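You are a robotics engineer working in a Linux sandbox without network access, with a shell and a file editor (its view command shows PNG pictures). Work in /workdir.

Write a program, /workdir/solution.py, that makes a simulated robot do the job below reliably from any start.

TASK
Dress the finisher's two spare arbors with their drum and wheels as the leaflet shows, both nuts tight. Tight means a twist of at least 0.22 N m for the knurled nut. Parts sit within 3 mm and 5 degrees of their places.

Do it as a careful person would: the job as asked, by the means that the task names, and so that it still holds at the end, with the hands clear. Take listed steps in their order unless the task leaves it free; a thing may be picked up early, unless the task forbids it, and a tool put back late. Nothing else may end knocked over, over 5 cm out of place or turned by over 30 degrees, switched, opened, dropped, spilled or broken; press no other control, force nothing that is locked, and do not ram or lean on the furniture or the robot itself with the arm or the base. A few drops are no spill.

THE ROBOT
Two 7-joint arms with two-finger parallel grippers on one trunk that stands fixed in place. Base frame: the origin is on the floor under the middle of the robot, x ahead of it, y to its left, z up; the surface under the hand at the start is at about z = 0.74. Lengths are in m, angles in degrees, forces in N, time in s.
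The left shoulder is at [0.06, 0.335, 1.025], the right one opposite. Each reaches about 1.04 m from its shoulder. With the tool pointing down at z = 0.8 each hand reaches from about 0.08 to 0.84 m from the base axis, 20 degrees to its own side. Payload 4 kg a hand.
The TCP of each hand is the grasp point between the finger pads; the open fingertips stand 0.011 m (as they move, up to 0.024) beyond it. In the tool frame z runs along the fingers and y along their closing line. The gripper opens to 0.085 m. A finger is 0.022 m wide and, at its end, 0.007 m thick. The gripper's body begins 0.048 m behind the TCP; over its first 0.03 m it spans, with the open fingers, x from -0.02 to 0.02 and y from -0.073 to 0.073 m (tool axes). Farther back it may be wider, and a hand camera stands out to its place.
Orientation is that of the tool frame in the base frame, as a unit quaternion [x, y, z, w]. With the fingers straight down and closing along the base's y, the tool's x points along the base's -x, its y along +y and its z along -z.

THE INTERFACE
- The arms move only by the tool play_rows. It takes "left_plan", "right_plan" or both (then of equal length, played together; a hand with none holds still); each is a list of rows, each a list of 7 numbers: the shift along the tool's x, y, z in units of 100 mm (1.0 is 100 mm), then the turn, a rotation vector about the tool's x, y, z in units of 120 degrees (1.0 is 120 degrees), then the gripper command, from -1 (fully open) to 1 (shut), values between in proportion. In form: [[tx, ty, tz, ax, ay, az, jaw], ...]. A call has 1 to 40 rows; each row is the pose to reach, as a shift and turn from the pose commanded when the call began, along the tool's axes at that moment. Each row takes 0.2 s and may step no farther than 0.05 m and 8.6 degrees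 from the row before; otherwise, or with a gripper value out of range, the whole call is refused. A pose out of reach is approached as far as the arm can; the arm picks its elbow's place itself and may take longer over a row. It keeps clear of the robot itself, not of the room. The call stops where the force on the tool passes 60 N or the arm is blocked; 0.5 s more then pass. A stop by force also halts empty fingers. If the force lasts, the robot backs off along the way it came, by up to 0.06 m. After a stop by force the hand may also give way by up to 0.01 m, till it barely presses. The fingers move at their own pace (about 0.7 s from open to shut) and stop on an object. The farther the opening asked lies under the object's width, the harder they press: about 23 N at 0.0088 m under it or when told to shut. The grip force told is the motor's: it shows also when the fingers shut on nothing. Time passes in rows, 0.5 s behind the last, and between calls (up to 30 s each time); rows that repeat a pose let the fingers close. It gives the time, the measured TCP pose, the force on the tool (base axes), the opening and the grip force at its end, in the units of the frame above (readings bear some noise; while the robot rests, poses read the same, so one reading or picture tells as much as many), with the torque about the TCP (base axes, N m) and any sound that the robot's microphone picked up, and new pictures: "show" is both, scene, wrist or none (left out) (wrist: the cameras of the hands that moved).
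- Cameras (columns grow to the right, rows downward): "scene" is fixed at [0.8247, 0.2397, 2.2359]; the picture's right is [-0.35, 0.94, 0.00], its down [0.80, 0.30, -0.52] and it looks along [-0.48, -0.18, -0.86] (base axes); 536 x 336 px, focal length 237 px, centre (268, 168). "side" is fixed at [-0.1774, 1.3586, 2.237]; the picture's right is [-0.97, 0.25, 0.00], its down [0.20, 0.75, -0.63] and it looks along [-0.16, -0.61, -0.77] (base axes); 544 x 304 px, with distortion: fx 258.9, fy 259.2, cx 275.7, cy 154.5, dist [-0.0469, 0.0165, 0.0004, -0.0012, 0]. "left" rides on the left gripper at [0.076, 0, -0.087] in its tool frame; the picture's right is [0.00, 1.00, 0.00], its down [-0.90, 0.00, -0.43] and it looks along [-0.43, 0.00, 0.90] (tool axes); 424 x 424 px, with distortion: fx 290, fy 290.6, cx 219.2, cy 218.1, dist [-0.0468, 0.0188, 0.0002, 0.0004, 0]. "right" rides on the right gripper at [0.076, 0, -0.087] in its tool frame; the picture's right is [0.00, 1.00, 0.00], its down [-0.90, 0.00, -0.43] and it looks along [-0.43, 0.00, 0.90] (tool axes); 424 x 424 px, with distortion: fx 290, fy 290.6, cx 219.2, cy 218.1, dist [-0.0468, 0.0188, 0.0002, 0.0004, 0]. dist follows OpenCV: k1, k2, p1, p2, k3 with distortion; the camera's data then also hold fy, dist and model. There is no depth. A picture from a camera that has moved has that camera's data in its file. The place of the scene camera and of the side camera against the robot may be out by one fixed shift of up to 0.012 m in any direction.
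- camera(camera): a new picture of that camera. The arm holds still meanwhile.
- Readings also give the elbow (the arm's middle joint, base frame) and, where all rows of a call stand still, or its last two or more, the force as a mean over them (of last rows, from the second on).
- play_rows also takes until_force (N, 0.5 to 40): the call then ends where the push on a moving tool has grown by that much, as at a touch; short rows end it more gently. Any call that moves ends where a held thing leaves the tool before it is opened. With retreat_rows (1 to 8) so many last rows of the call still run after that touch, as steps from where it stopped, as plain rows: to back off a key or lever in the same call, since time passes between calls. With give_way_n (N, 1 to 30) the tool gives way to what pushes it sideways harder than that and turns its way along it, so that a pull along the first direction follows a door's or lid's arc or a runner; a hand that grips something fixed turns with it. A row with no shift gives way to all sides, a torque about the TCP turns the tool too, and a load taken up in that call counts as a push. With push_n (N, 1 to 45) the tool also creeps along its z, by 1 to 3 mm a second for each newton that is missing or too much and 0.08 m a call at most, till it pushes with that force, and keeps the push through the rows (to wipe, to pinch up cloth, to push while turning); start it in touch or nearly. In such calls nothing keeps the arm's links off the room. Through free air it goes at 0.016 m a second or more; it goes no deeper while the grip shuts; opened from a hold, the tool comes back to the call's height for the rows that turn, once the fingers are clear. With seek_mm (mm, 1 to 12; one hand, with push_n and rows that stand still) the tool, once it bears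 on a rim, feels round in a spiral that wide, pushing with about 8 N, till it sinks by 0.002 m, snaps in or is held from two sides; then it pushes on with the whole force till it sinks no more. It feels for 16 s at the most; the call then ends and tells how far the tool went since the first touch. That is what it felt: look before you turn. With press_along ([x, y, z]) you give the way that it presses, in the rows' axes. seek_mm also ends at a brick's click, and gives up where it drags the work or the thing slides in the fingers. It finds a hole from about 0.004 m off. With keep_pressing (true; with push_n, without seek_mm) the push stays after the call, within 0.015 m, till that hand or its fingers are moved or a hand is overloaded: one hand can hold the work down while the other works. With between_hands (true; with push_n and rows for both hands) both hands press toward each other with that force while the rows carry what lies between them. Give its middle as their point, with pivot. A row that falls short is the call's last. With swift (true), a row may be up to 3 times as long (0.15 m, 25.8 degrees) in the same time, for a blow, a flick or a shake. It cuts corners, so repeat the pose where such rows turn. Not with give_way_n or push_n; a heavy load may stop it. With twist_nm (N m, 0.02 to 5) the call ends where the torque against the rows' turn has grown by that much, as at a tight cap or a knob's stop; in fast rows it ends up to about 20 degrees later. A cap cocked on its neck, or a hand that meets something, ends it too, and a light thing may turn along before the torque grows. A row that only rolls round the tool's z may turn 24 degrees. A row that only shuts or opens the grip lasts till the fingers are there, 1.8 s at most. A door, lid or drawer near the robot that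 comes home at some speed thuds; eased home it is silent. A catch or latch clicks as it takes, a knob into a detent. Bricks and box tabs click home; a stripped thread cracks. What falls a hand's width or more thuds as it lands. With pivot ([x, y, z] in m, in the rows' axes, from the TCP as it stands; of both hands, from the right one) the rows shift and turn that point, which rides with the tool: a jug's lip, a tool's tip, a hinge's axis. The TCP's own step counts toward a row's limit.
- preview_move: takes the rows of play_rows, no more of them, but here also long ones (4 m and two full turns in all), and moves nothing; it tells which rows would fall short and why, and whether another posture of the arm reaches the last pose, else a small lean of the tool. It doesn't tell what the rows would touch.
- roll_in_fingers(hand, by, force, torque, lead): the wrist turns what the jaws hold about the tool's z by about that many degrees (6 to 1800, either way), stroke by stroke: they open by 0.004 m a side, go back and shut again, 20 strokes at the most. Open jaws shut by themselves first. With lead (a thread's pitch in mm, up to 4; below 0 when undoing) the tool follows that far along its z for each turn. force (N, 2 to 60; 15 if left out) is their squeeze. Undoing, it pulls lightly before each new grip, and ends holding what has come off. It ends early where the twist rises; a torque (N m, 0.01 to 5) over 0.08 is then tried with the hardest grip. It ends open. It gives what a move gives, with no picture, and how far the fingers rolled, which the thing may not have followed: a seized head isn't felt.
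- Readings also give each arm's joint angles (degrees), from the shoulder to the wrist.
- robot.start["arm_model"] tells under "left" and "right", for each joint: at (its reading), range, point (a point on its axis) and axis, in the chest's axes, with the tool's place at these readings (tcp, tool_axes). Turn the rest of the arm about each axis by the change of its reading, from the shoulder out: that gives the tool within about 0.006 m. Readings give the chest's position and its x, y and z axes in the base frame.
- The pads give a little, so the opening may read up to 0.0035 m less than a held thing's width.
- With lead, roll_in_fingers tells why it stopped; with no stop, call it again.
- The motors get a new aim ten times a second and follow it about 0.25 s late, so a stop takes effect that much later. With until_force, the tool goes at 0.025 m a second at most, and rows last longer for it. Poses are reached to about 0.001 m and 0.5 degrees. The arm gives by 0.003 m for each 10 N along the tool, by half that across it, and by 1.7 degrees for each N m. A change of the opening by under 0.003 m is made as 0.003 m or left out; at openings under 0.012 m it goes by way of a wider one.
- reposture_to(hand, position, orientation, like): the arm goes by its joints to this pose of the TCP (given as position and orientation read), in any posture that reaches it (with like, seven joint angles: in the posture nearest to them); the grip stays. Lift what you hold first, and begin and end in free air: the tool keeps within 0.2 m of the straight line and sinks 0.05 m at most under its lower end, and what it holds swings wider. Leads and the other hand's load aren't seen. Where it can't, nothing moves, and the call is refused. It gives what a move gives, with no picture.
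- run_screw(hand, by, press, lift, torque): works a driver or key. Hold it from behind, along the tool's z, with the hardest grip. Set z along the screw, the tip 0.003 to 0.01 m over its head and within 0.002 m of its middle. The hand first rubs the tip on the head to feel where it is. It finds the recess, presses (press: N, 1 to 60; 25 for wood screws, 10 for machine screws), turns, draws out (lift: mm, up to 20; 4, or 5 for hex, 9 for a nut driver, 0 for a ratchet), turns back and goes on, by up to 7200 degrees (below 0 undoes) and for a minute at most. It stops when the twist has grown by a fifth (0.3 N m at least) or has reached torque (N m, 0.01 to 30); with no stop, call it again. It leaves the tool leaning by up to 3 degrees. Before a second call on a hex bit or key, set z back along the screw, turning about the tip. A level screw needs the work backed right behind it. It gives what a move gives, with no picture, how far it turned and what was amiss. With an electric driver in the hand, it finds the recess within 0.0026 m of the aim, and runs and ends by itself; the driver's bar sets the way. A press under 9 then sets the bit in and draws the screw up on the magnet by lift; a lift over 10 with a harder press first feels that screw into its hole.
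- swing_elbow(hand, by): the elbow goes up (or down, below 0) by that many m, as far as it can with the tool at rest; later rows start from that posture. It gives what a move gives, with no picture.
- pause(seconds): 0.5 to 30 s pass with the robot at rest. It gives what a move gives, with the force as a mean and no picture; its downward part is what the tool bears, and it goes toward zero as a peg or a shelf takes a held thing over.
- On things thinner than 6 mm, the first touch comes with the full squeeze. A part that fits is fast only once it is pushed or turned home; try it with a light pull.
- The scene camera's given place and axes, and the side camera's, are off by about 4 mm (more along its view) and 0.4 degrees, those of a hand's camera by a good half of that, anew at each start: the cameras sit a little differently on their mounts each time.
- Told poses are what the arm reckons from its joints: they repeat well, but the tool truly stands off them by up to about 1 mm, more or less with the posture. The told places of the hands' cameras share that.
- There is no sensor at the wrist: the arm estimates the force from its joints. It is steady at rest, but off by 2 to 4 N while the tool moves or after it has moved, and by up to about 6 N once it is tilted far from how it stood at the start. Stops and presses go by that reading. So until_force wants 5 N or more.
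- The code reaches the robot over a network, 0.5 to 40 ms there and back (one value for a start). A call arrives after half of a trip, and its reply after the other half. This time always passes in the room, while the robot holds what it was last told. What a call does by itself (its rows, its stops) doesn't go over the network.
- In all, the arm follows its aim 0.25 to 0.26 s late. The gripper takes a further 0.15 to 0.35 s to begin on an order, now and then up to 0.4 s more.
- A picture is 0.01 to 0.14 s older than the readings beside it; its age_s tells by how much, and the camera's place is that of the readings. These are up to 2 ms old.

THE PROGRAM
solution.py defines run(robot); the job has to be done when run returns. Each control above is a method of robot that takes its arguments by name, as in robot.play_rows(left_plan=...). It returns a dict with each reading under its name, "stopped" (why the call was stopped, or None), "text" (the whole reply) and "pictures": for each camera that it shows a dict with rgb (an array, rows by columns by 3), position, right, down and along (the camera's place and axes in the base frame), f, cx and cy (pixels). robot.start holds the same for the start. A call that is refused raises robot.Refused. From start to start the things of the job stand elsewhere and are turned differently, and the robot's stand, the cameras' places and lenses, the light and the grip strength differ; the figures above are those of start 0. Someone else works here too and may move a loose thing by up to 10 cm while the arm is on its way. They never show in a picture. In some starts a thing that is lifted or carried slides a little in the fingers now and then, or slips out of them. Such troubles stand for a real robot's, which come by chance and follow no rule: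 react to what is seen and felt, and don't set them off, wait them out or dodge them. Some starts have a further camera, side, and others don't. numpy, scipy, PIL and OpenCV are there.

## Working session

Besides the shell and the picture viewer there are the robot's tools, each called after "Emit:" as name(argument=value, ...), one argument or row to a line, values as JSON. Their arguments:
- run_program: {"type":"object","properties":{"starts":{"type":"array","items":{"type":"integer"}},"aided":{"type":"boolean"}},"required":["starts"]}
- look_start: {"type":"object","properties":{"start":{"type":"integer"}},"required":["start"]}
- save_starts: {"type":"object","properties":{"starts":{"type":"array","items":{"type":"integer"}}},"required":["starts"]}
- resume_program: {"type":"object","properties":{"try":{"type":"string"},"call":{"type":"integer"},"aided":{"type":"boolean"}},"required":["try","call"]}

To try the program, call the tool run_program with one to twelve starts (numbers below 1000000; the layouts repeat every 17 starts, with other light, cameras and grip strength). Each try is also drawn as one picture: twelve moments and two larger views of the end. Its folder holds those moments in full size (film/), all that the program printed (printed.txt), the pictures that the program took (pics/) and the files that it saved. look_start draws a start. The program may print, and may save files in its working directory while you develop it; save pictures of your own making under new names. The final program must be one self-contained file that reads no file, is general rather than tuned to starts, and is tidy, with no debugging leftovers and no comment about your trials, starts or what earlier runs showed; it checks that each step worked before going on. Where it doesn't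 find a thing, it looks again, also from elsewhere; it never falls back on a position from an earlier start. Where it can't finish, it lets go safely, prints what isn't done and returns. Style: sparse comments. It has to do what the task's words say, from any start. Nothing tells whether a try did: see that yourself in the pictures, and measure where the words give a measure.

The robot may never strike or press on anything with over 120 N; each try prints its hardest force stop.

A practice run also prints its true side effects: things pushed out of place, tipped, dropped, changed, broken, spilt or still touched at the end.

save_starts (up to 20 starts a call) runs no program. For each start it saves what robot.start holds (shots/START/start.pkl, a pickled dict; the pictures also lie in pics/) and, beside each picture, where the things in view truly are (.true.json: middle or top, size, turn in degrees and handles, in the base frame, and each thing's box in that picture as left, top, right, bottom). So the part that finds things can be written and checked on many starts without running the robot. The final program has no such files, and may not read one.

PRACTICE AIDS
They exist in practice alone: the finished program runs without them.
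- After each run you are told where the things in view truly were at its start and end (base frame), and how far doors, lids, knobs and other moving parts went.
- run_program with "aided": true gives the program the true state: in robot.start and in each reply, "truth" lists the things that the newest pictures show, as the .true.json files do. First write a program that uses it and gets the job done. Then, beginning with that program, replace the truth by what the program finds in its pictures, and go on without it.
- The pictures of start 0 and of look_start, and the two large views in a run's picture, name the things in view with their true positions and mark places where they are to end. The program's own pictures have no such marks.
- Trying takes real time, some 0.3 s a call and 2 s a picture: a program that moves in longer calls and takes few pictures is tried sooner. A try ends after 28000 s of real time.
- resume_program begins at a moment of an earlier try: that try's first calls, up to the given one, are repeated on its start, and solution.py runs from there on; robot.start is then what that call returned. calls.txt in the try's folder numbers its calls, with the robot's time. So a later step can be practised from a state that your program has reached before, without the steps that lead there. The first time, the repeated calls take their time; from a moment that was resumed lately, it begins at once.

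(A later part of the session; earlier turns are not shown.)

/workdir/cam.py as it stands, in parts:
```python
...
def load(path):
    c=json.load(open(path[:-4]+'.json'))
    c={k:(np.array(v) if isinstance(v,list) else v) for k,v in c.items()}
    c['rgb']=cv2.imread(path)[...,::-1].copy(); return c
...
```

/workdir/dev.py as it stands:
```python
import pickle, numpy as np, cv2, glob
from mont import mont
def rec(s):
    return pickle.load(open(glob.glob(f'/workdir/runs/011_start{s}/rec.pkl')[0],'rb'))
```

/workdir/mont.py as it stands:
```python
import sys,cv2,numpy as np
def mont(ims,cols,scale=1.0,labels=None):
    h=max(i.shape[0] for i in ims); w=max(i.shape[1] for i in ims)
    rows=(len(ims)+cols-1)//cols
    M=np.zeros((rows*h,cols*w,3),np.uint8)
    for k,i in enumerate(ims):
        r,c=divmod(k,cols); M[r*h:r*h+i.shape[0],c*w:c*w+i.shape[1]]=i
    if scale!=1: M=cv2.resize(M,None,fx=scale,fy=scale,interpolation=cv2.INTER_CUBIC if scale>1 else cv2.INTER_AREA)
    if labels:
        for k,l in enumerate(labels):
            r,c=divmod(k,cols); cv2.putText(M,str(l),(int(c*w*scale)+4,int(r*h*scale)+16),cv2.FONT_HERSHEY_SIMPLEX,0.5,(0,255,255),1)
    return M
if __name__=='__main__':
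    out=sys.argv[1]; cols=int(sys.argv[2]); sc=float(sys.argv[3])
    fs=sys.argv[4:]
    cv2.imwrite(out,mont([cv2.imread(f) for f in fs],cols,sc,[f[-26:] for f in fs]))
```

View /workdir/v/sv_a.png

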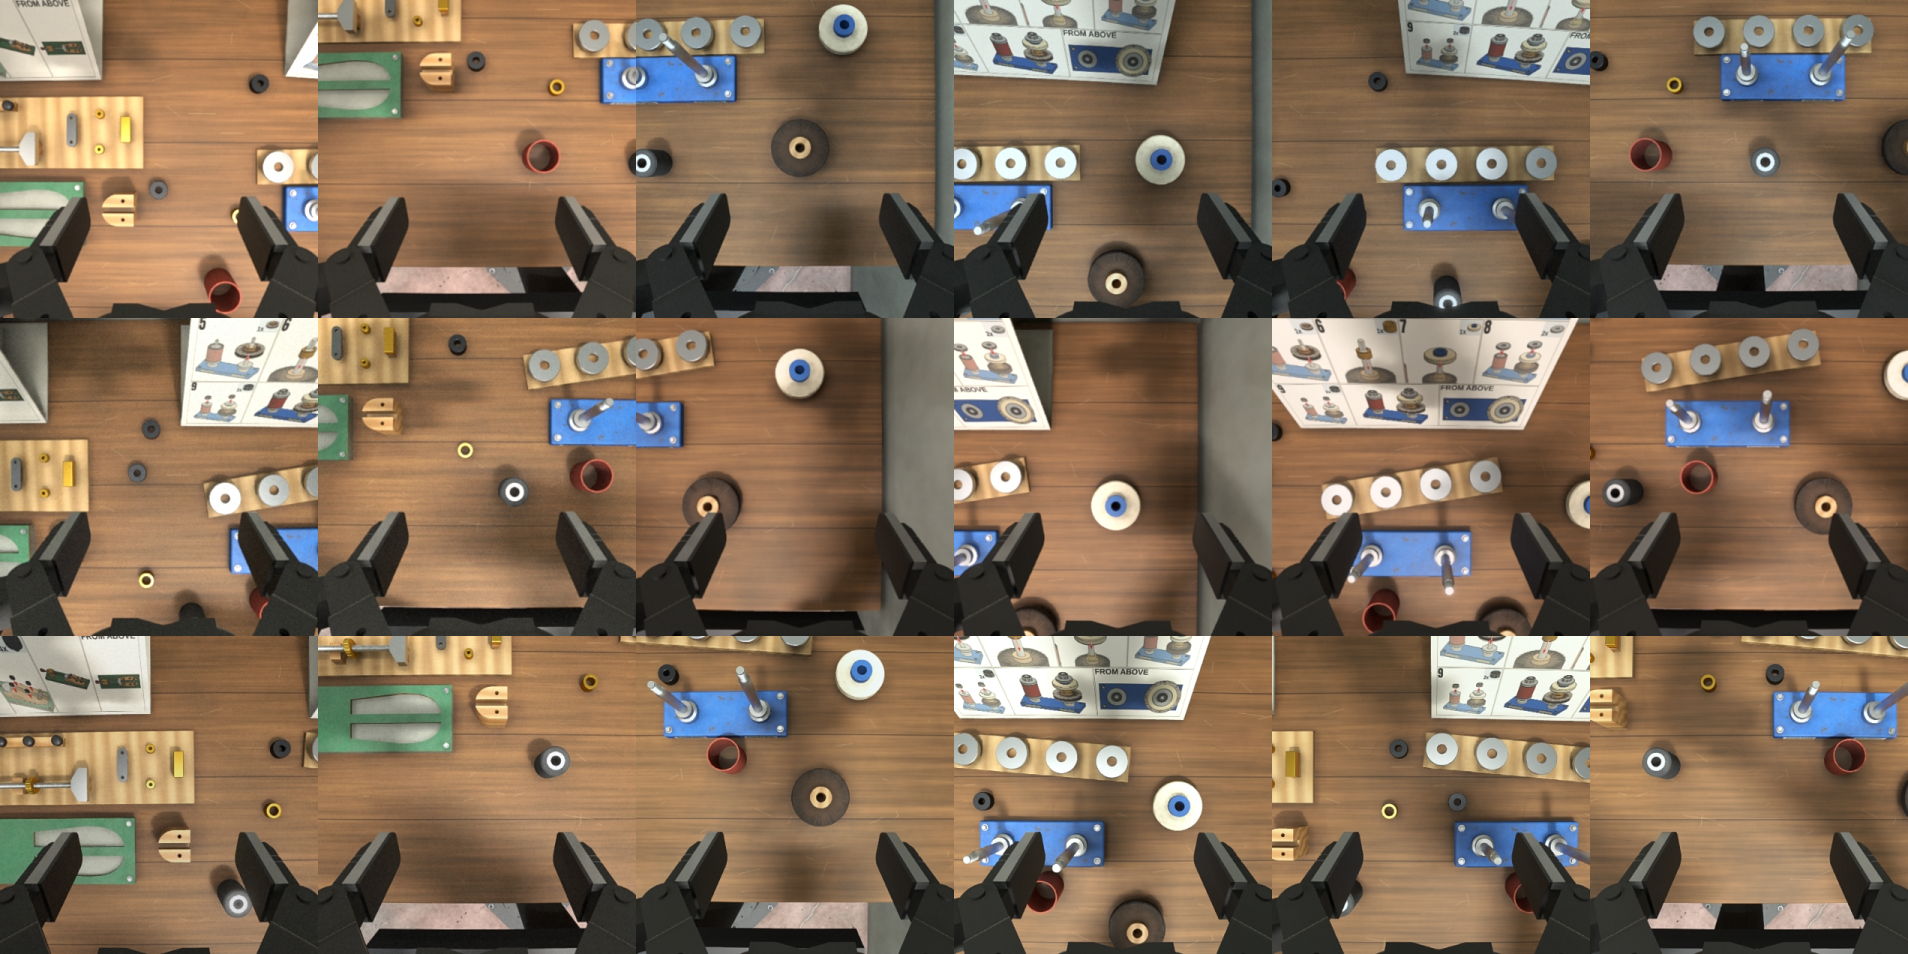

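View /workdir/v/sv_b.png

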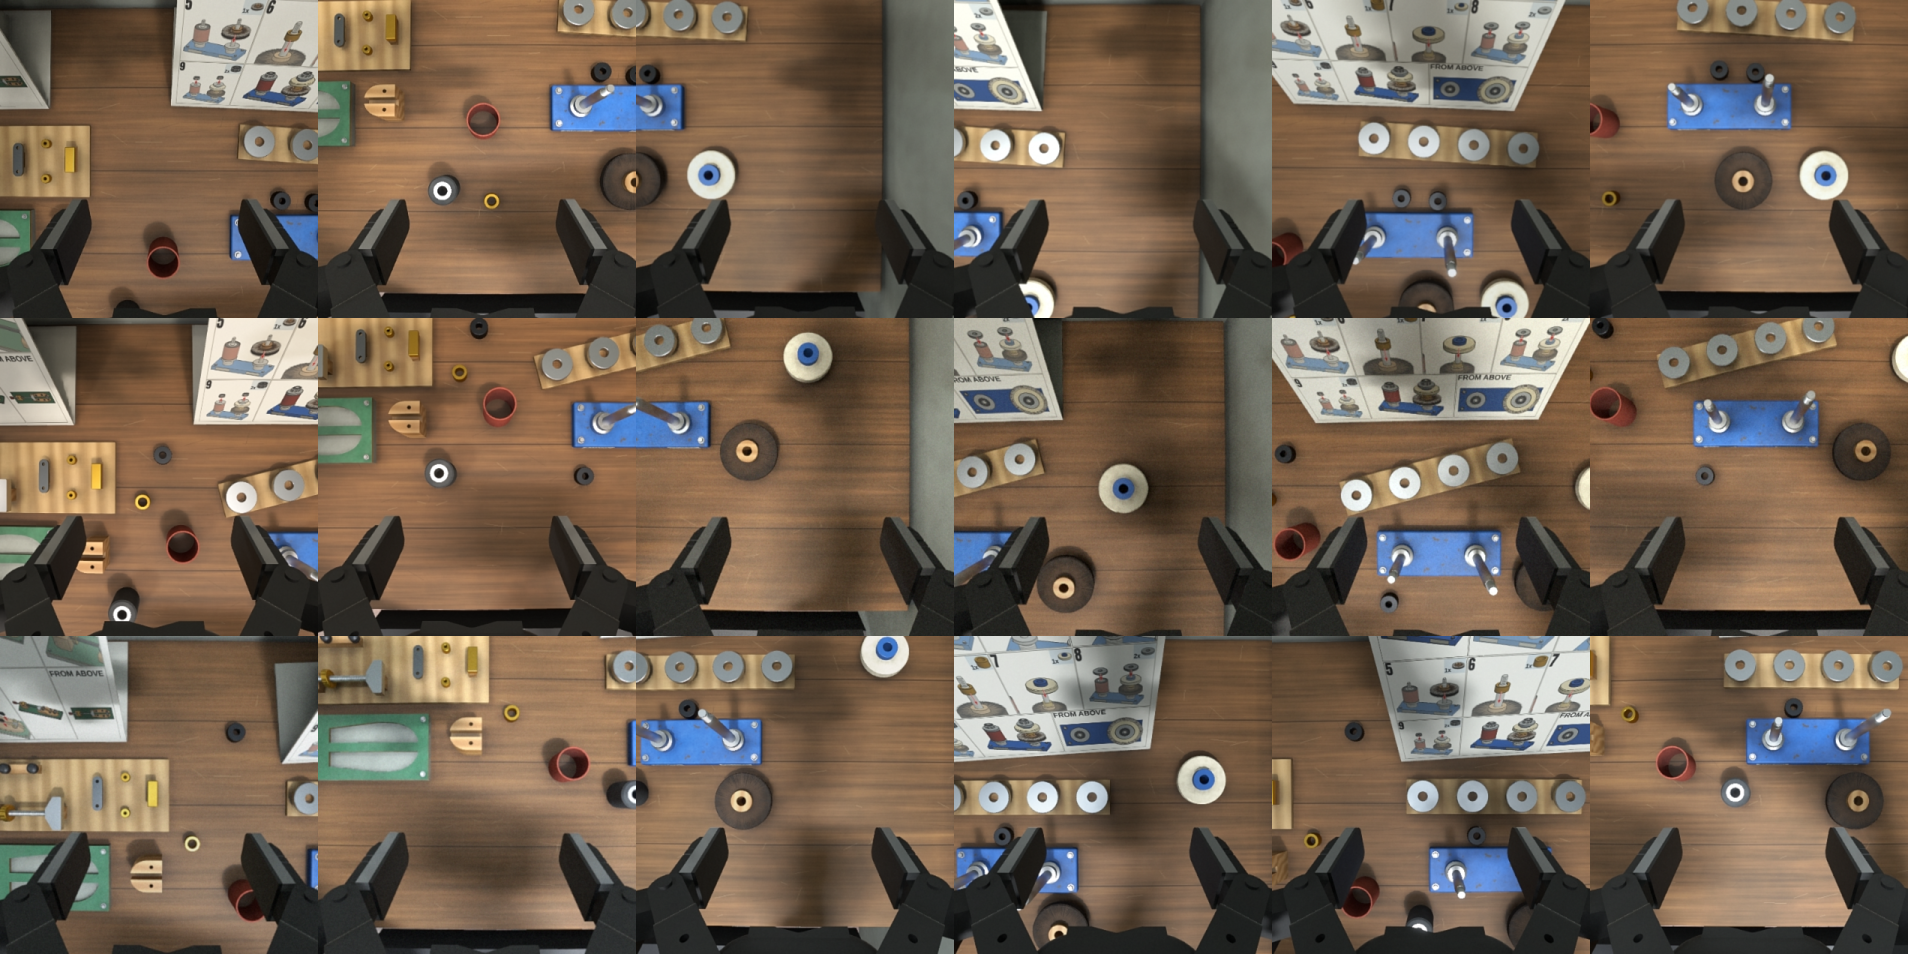

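View /workdir/v/sv_c.png

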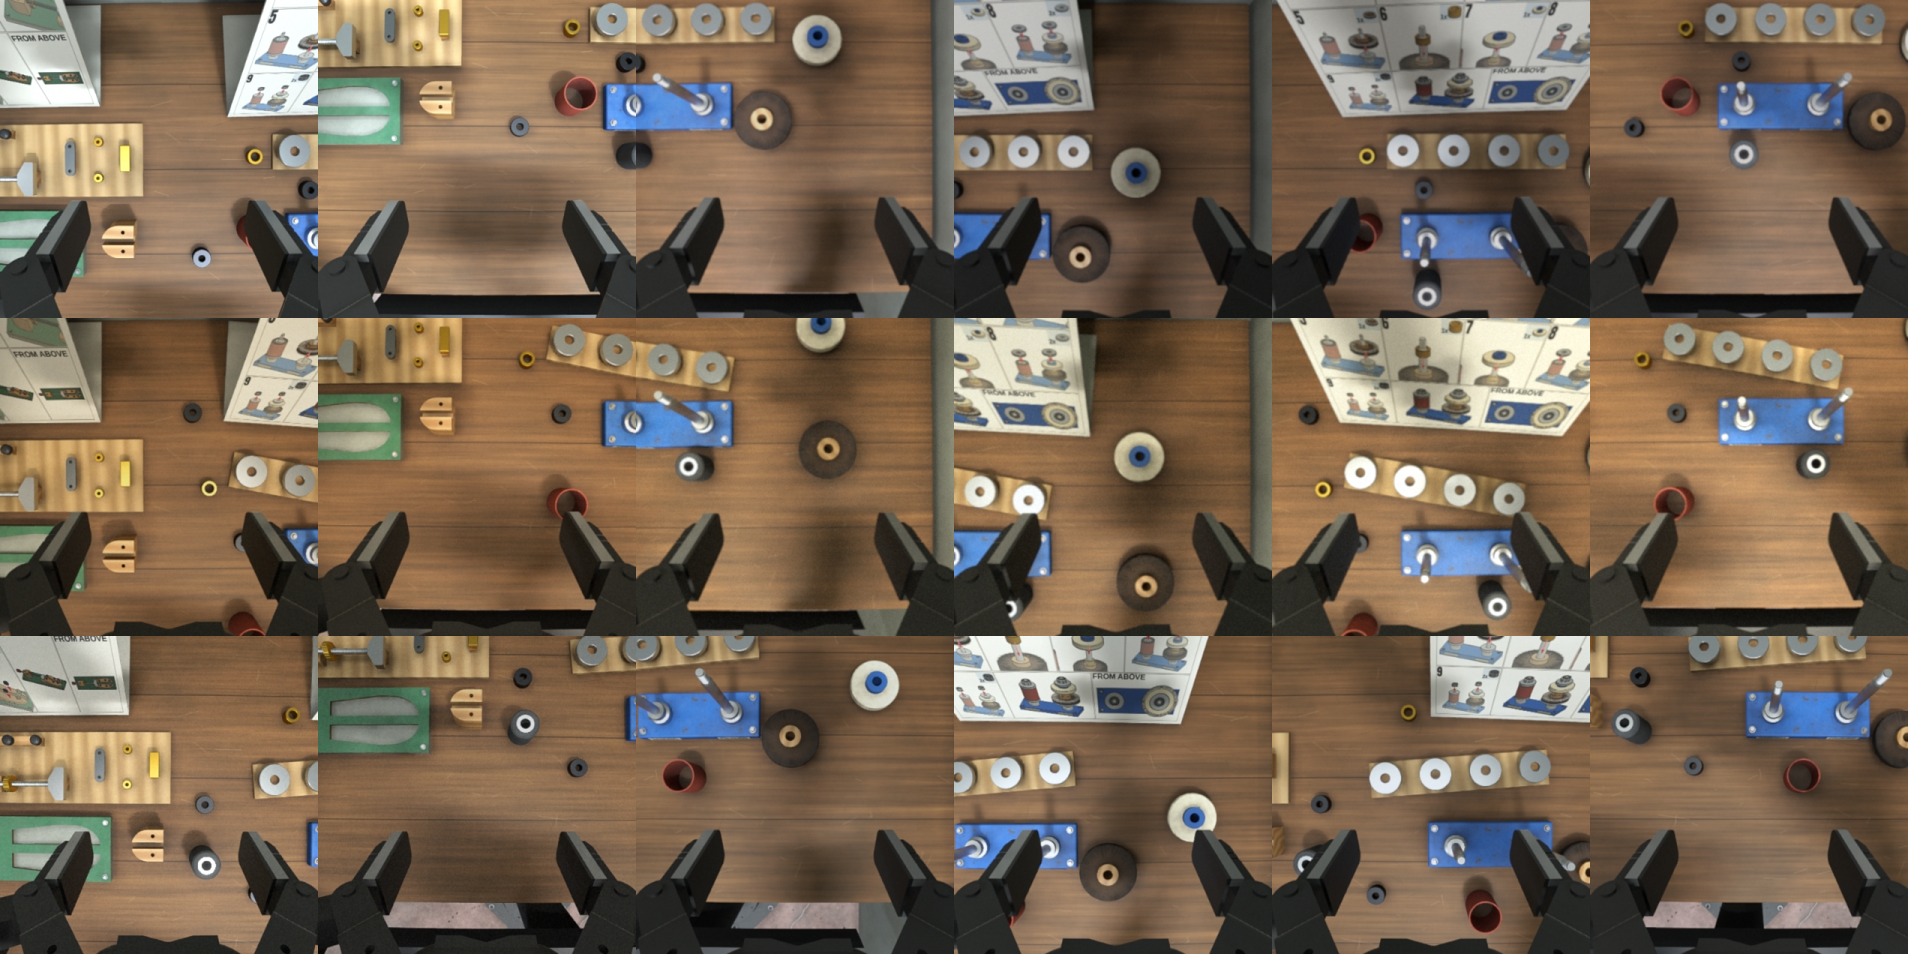

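```bash
cd /workdir && ls runs/011_start17/pics | head -8 && ls runs/006_start0/pics | head -6 && cat runs/006_start0/pics/$(ls runs/006_start0/pics | grep json | grep -v true | head -1) && python3 -c "
import json,glob
for s in range(17):
    T={}
    for f in glob.glob(f'shots/{s}/pics/*.true.json'):
        for t in json.load(open(f))['things']: T[(t['name'],tuple(t['centre']))]=t
    hb=[k[1] for k in T if k[0]=='heel block']
    print(s, [round(hb[0][0]-0.005,3),round(hb[0][1]-0.42,3)] if hb else None, ' '.join('%s(%.2f,%.2f)'%(k[0].split()[-1][:3] if 'wheel' not in k[0] else k[0][:3],k[1][0],k[1][1]) for k in sorted(T) if k[0] not in('heel block','steel flange')))
"
```

```text
000_left.json
000_left.png
000_right.json
000_right.png
000_scene.json
000_scene.png
000_side.json
000_side.png
000_left.json
000_left.png
000_right.json
000_right.png
000_scene.json
000_scene.png
{"position": [0.3593, 0.1497, 1.2087], "right": [-0.0009, 1.0, 0.0013], "down": [0.9007, 0.0002, 0.4346], "along": [0.4346, 0.0015, -0.9007], "f": 290.0, "cx": 219.2, "cy": 218.1, "fy": 290.6, "dist": [-0.0468, 0.0188, 0.0002, 0.0004, 0], "model": "radial", "age_s": 0.029}0 [0.605, -0.1] spa(0.59,0.10) bru(0.47,-0.34) fel(0.69,-0.41) boa(0.69,-0.10) nut(0.64,0.25) nut(0.84,0.06) dru(0.45,-0.07) sle(0.46,0.14)
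1 [0.555, 0.0] spa(0.50,0.27) bru(0.40,-0.18) fel(0.65,-0.34) boa(0.68,-0.01) nut(0.70,0.29) nut(0.78,0.26) dru(0.43,0.19) sle(0.46,0.05)
2 [0.605, -0.2] spa(0.67,0.04) bru(0.45,-0.38) fel(0.68,-0.45) nut(0.68,-0.09) nut(0.78,0.02) dru(0.51,0.11) sle(0.52,-0.21)
3 [0.555, 0.0] kee(0.70,0.41) spa(0.38,0.23) bru(0.42,-0.03) fel(0.43,-0.17) boa(0.72,-0.07) nut(0.62,-0.05) nut(0.62,0.02) dru(0.41,0.31) sle(0.53,0.24) nut(0.67,0.46)
4 [0.555, -0.05] kee(0.70,0.36) spa(0.65,0.28) bru(0.50,-0.24) fel(0.68,-0.35) nut(0.46,0.04) nut(0.74,0.24) dru(0.46,0.31) sle(0.58,0.21) nut(0.67,0.41) nut(0.73,0.41) lin(0.70,0.46)
5 [0.555, -0.15] kee(0.70,0.26) spa(0.61,0.19) bru(0.44,-0.23) fel(0.72,-0.49) nut(0.62,-0.12) nut(0.81,0.11) dru(0.46,-0.02) sle(0.51,0.09) nut(0.67,0.31)
6 [0.555, -0.1] spa(0.70,0.08) bru(0.53,-0.27) fel(0.67,-0.37) nut(0.52,0.17) nut(0.64,-0.03) dru(0.47,-0.03) sle(0.57,0.08)
7 [0.555, -0.1] kee(0.70,0.31) spa(0.67,0.16) bru(0.50,-0.39) fel(0.73,-0.38) nut(0.57,0.09) nut(0.81,0.19) dru(0.47,-0.15) sle(0.41,0.09)
8 [0.605, -0.15] kee(0.75,0.26) spa(0.85,0.00) bru(0.56,-0.32) fel(0.66,-0.47) nut(0.51,0.06) nut(0.68,0.17) dru(0.58,0.17) sle(0.49,-0.13) nut(0.71,0.31)
9 [0.555, -0.1] spa(0.77,0.24) bru(0.51,-0.28) fel(0.64,-0.43) nut(0.42,0.08) nut(0.68,0.23) dru(0.48,-0.15) sle(0.64,0.14)
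10 [0.555, -0.1] spa(0.42,0.04) bru(0.47,-0.25) fel(0.56,-0.43) nut(0.37,0.10) nut(0.46,-0.09) dru(0.80,0.15) sle(0.52,0.12)
11 [0.555, -0.1] spa(0.79,0.19) bru(0.50,-0.41) fel(0.67,-0.45) boa(0.69,-0.09) nut(0.61,0.13) nut(0.68,0.21) dru(0.50,0.04) sle(0.54,0.19)
12 [0.555, -0.1] kee(0.70,0.31) spa(0.47,-0.13) bru(0.46,-0.26) fel(0.66,-0.47) boa(0.71,-0.03) nut(0.43,0.00) nut(0.63,0.24) dru(0.57,0.17) sle(0.37,0.13) nut(0.67,0.36)
13 None spa(0.51,-0.13) bru(0.52,-0.38) fel(0.71,-0.37) nut(0.54,0.07) nut(0.76,0.16) dru(0.64,0.07) sle(0.42,0.06)
14 [0.555, -0.15] spa(0.65,0.19) bru(0.46,-0.35) fel(0.71,-0.41) boa(0.67,-0.17) nut(0.45,-0.23) nut(0.70,0.07) dru(0.78,0.17) sle(0.48,-0.07)
15 [0.555, -0.1] kee(0.70,0.31) spa(0.71,0.13) bru(0.50,-0.35) fel(0.65,-0.47) boa(0.70,-0.14) nut(0.48,-0.17) nut(0.68,0.22) dru(0.53,0.19) sle(0.64,0.10)
16 None spa(0.53,0.07) bru(0.59,-0.45) fel(0.72,-0.47) nut(0.58,0.14) nut(0.71,0.04) dru(0.38,0.08) sle(0.60,-0.04)
```

```bash
cd /workdir && python3 -c "
from dev import *
ims=[]
for s in (17,20,23):
    r=rec(s)
    for tag,p,t,o in r:
        if tag=='arbor':
            for k,c in p.items(): ims.append(c['rgb'][...,::-1])
cv2.imwrite('v/a.png',mont(ims[:4]+ims[12:16]+ims[16:20],4,1))
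"; head -c 1500 runs/006_start0/calls.txt
```

```text
1 3.9 s reposture_to
2 8.5 s reposture_to
3 11.6 s play_rows
4 14.7 s play_rows
5 17.9 s play_rows
6 18.6 s play_rows
7 22.8 s play_rows
8 23.9 s play_rows
9 25.9 s play_rows
10 27.0 s play_rows
11 28.5 s play_rows
12 29.9 s play_rows
13 30.8 s play_rows
14 32.1 s play_rows
15 33.6 s play_rows
16 34.7 s play_rows
17 36.0 s play_rows
18 37.1 s play_rows
19 41.0 s play_rows
20 42.5 s play_rows
21 43.5 s play_rows
22 44.4 s play_rows
23 45.5 s play_rows
24 49.1 s play_rows
25 50.5 s play_rows
26 52.0 s play_rows
27 53.3 s play_rows
28 54.3 s play_rows
29 55.5 s play_rows
30 57.0 s play_rows
31 58.3 s play_rows
32 59.9 s play_rows
33 61.0 s play_rows
34 65.1 s play_rows
35 67.3 s play_rows
36 68.2 s play_rows
37 69.3 s play_rows
38 70.4 s play_rows
39 72.3 s play_rows
40 73.5 s play_rows
41 74.8 s play_rows
42 76.5 s play_rows
43 77.5 s play_rows
44 78.6 s play_rows
45 80.1 s play_rows
46 81.8 s play_rows
47 83.1 s play_rows
48 84.3 s play_rows
49 88.4 s play_rows
50 89.7 s play_rows
51 90.6 s play_rows
52 91.6 s play_rows
53 92.5 s play_rows
54 94.2 s play_rows
55 95.4 s play_rows
56 96.9 s play_rows
57 98.4 s play_rows
58 99.3 s play_rows
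59 100.5 s play_rows
60 101.8 s play_rows
61 103.9 s play_rows
62 105.2 s play_rows
63 106.3 s play_rows
64 109.3 s play_rows
65 111.0 s play_rows
66 112.0 s play_rows
67 113.0 s play_rows
68 114.0 s play_rows
69 117.0 s play_rows
70 118.9 s play_rows
71 120.3 s play_rows
72 121.8 s play_rows
73 122.7 s play_rows
74 123.9 s play_rows
75 125.3 
```

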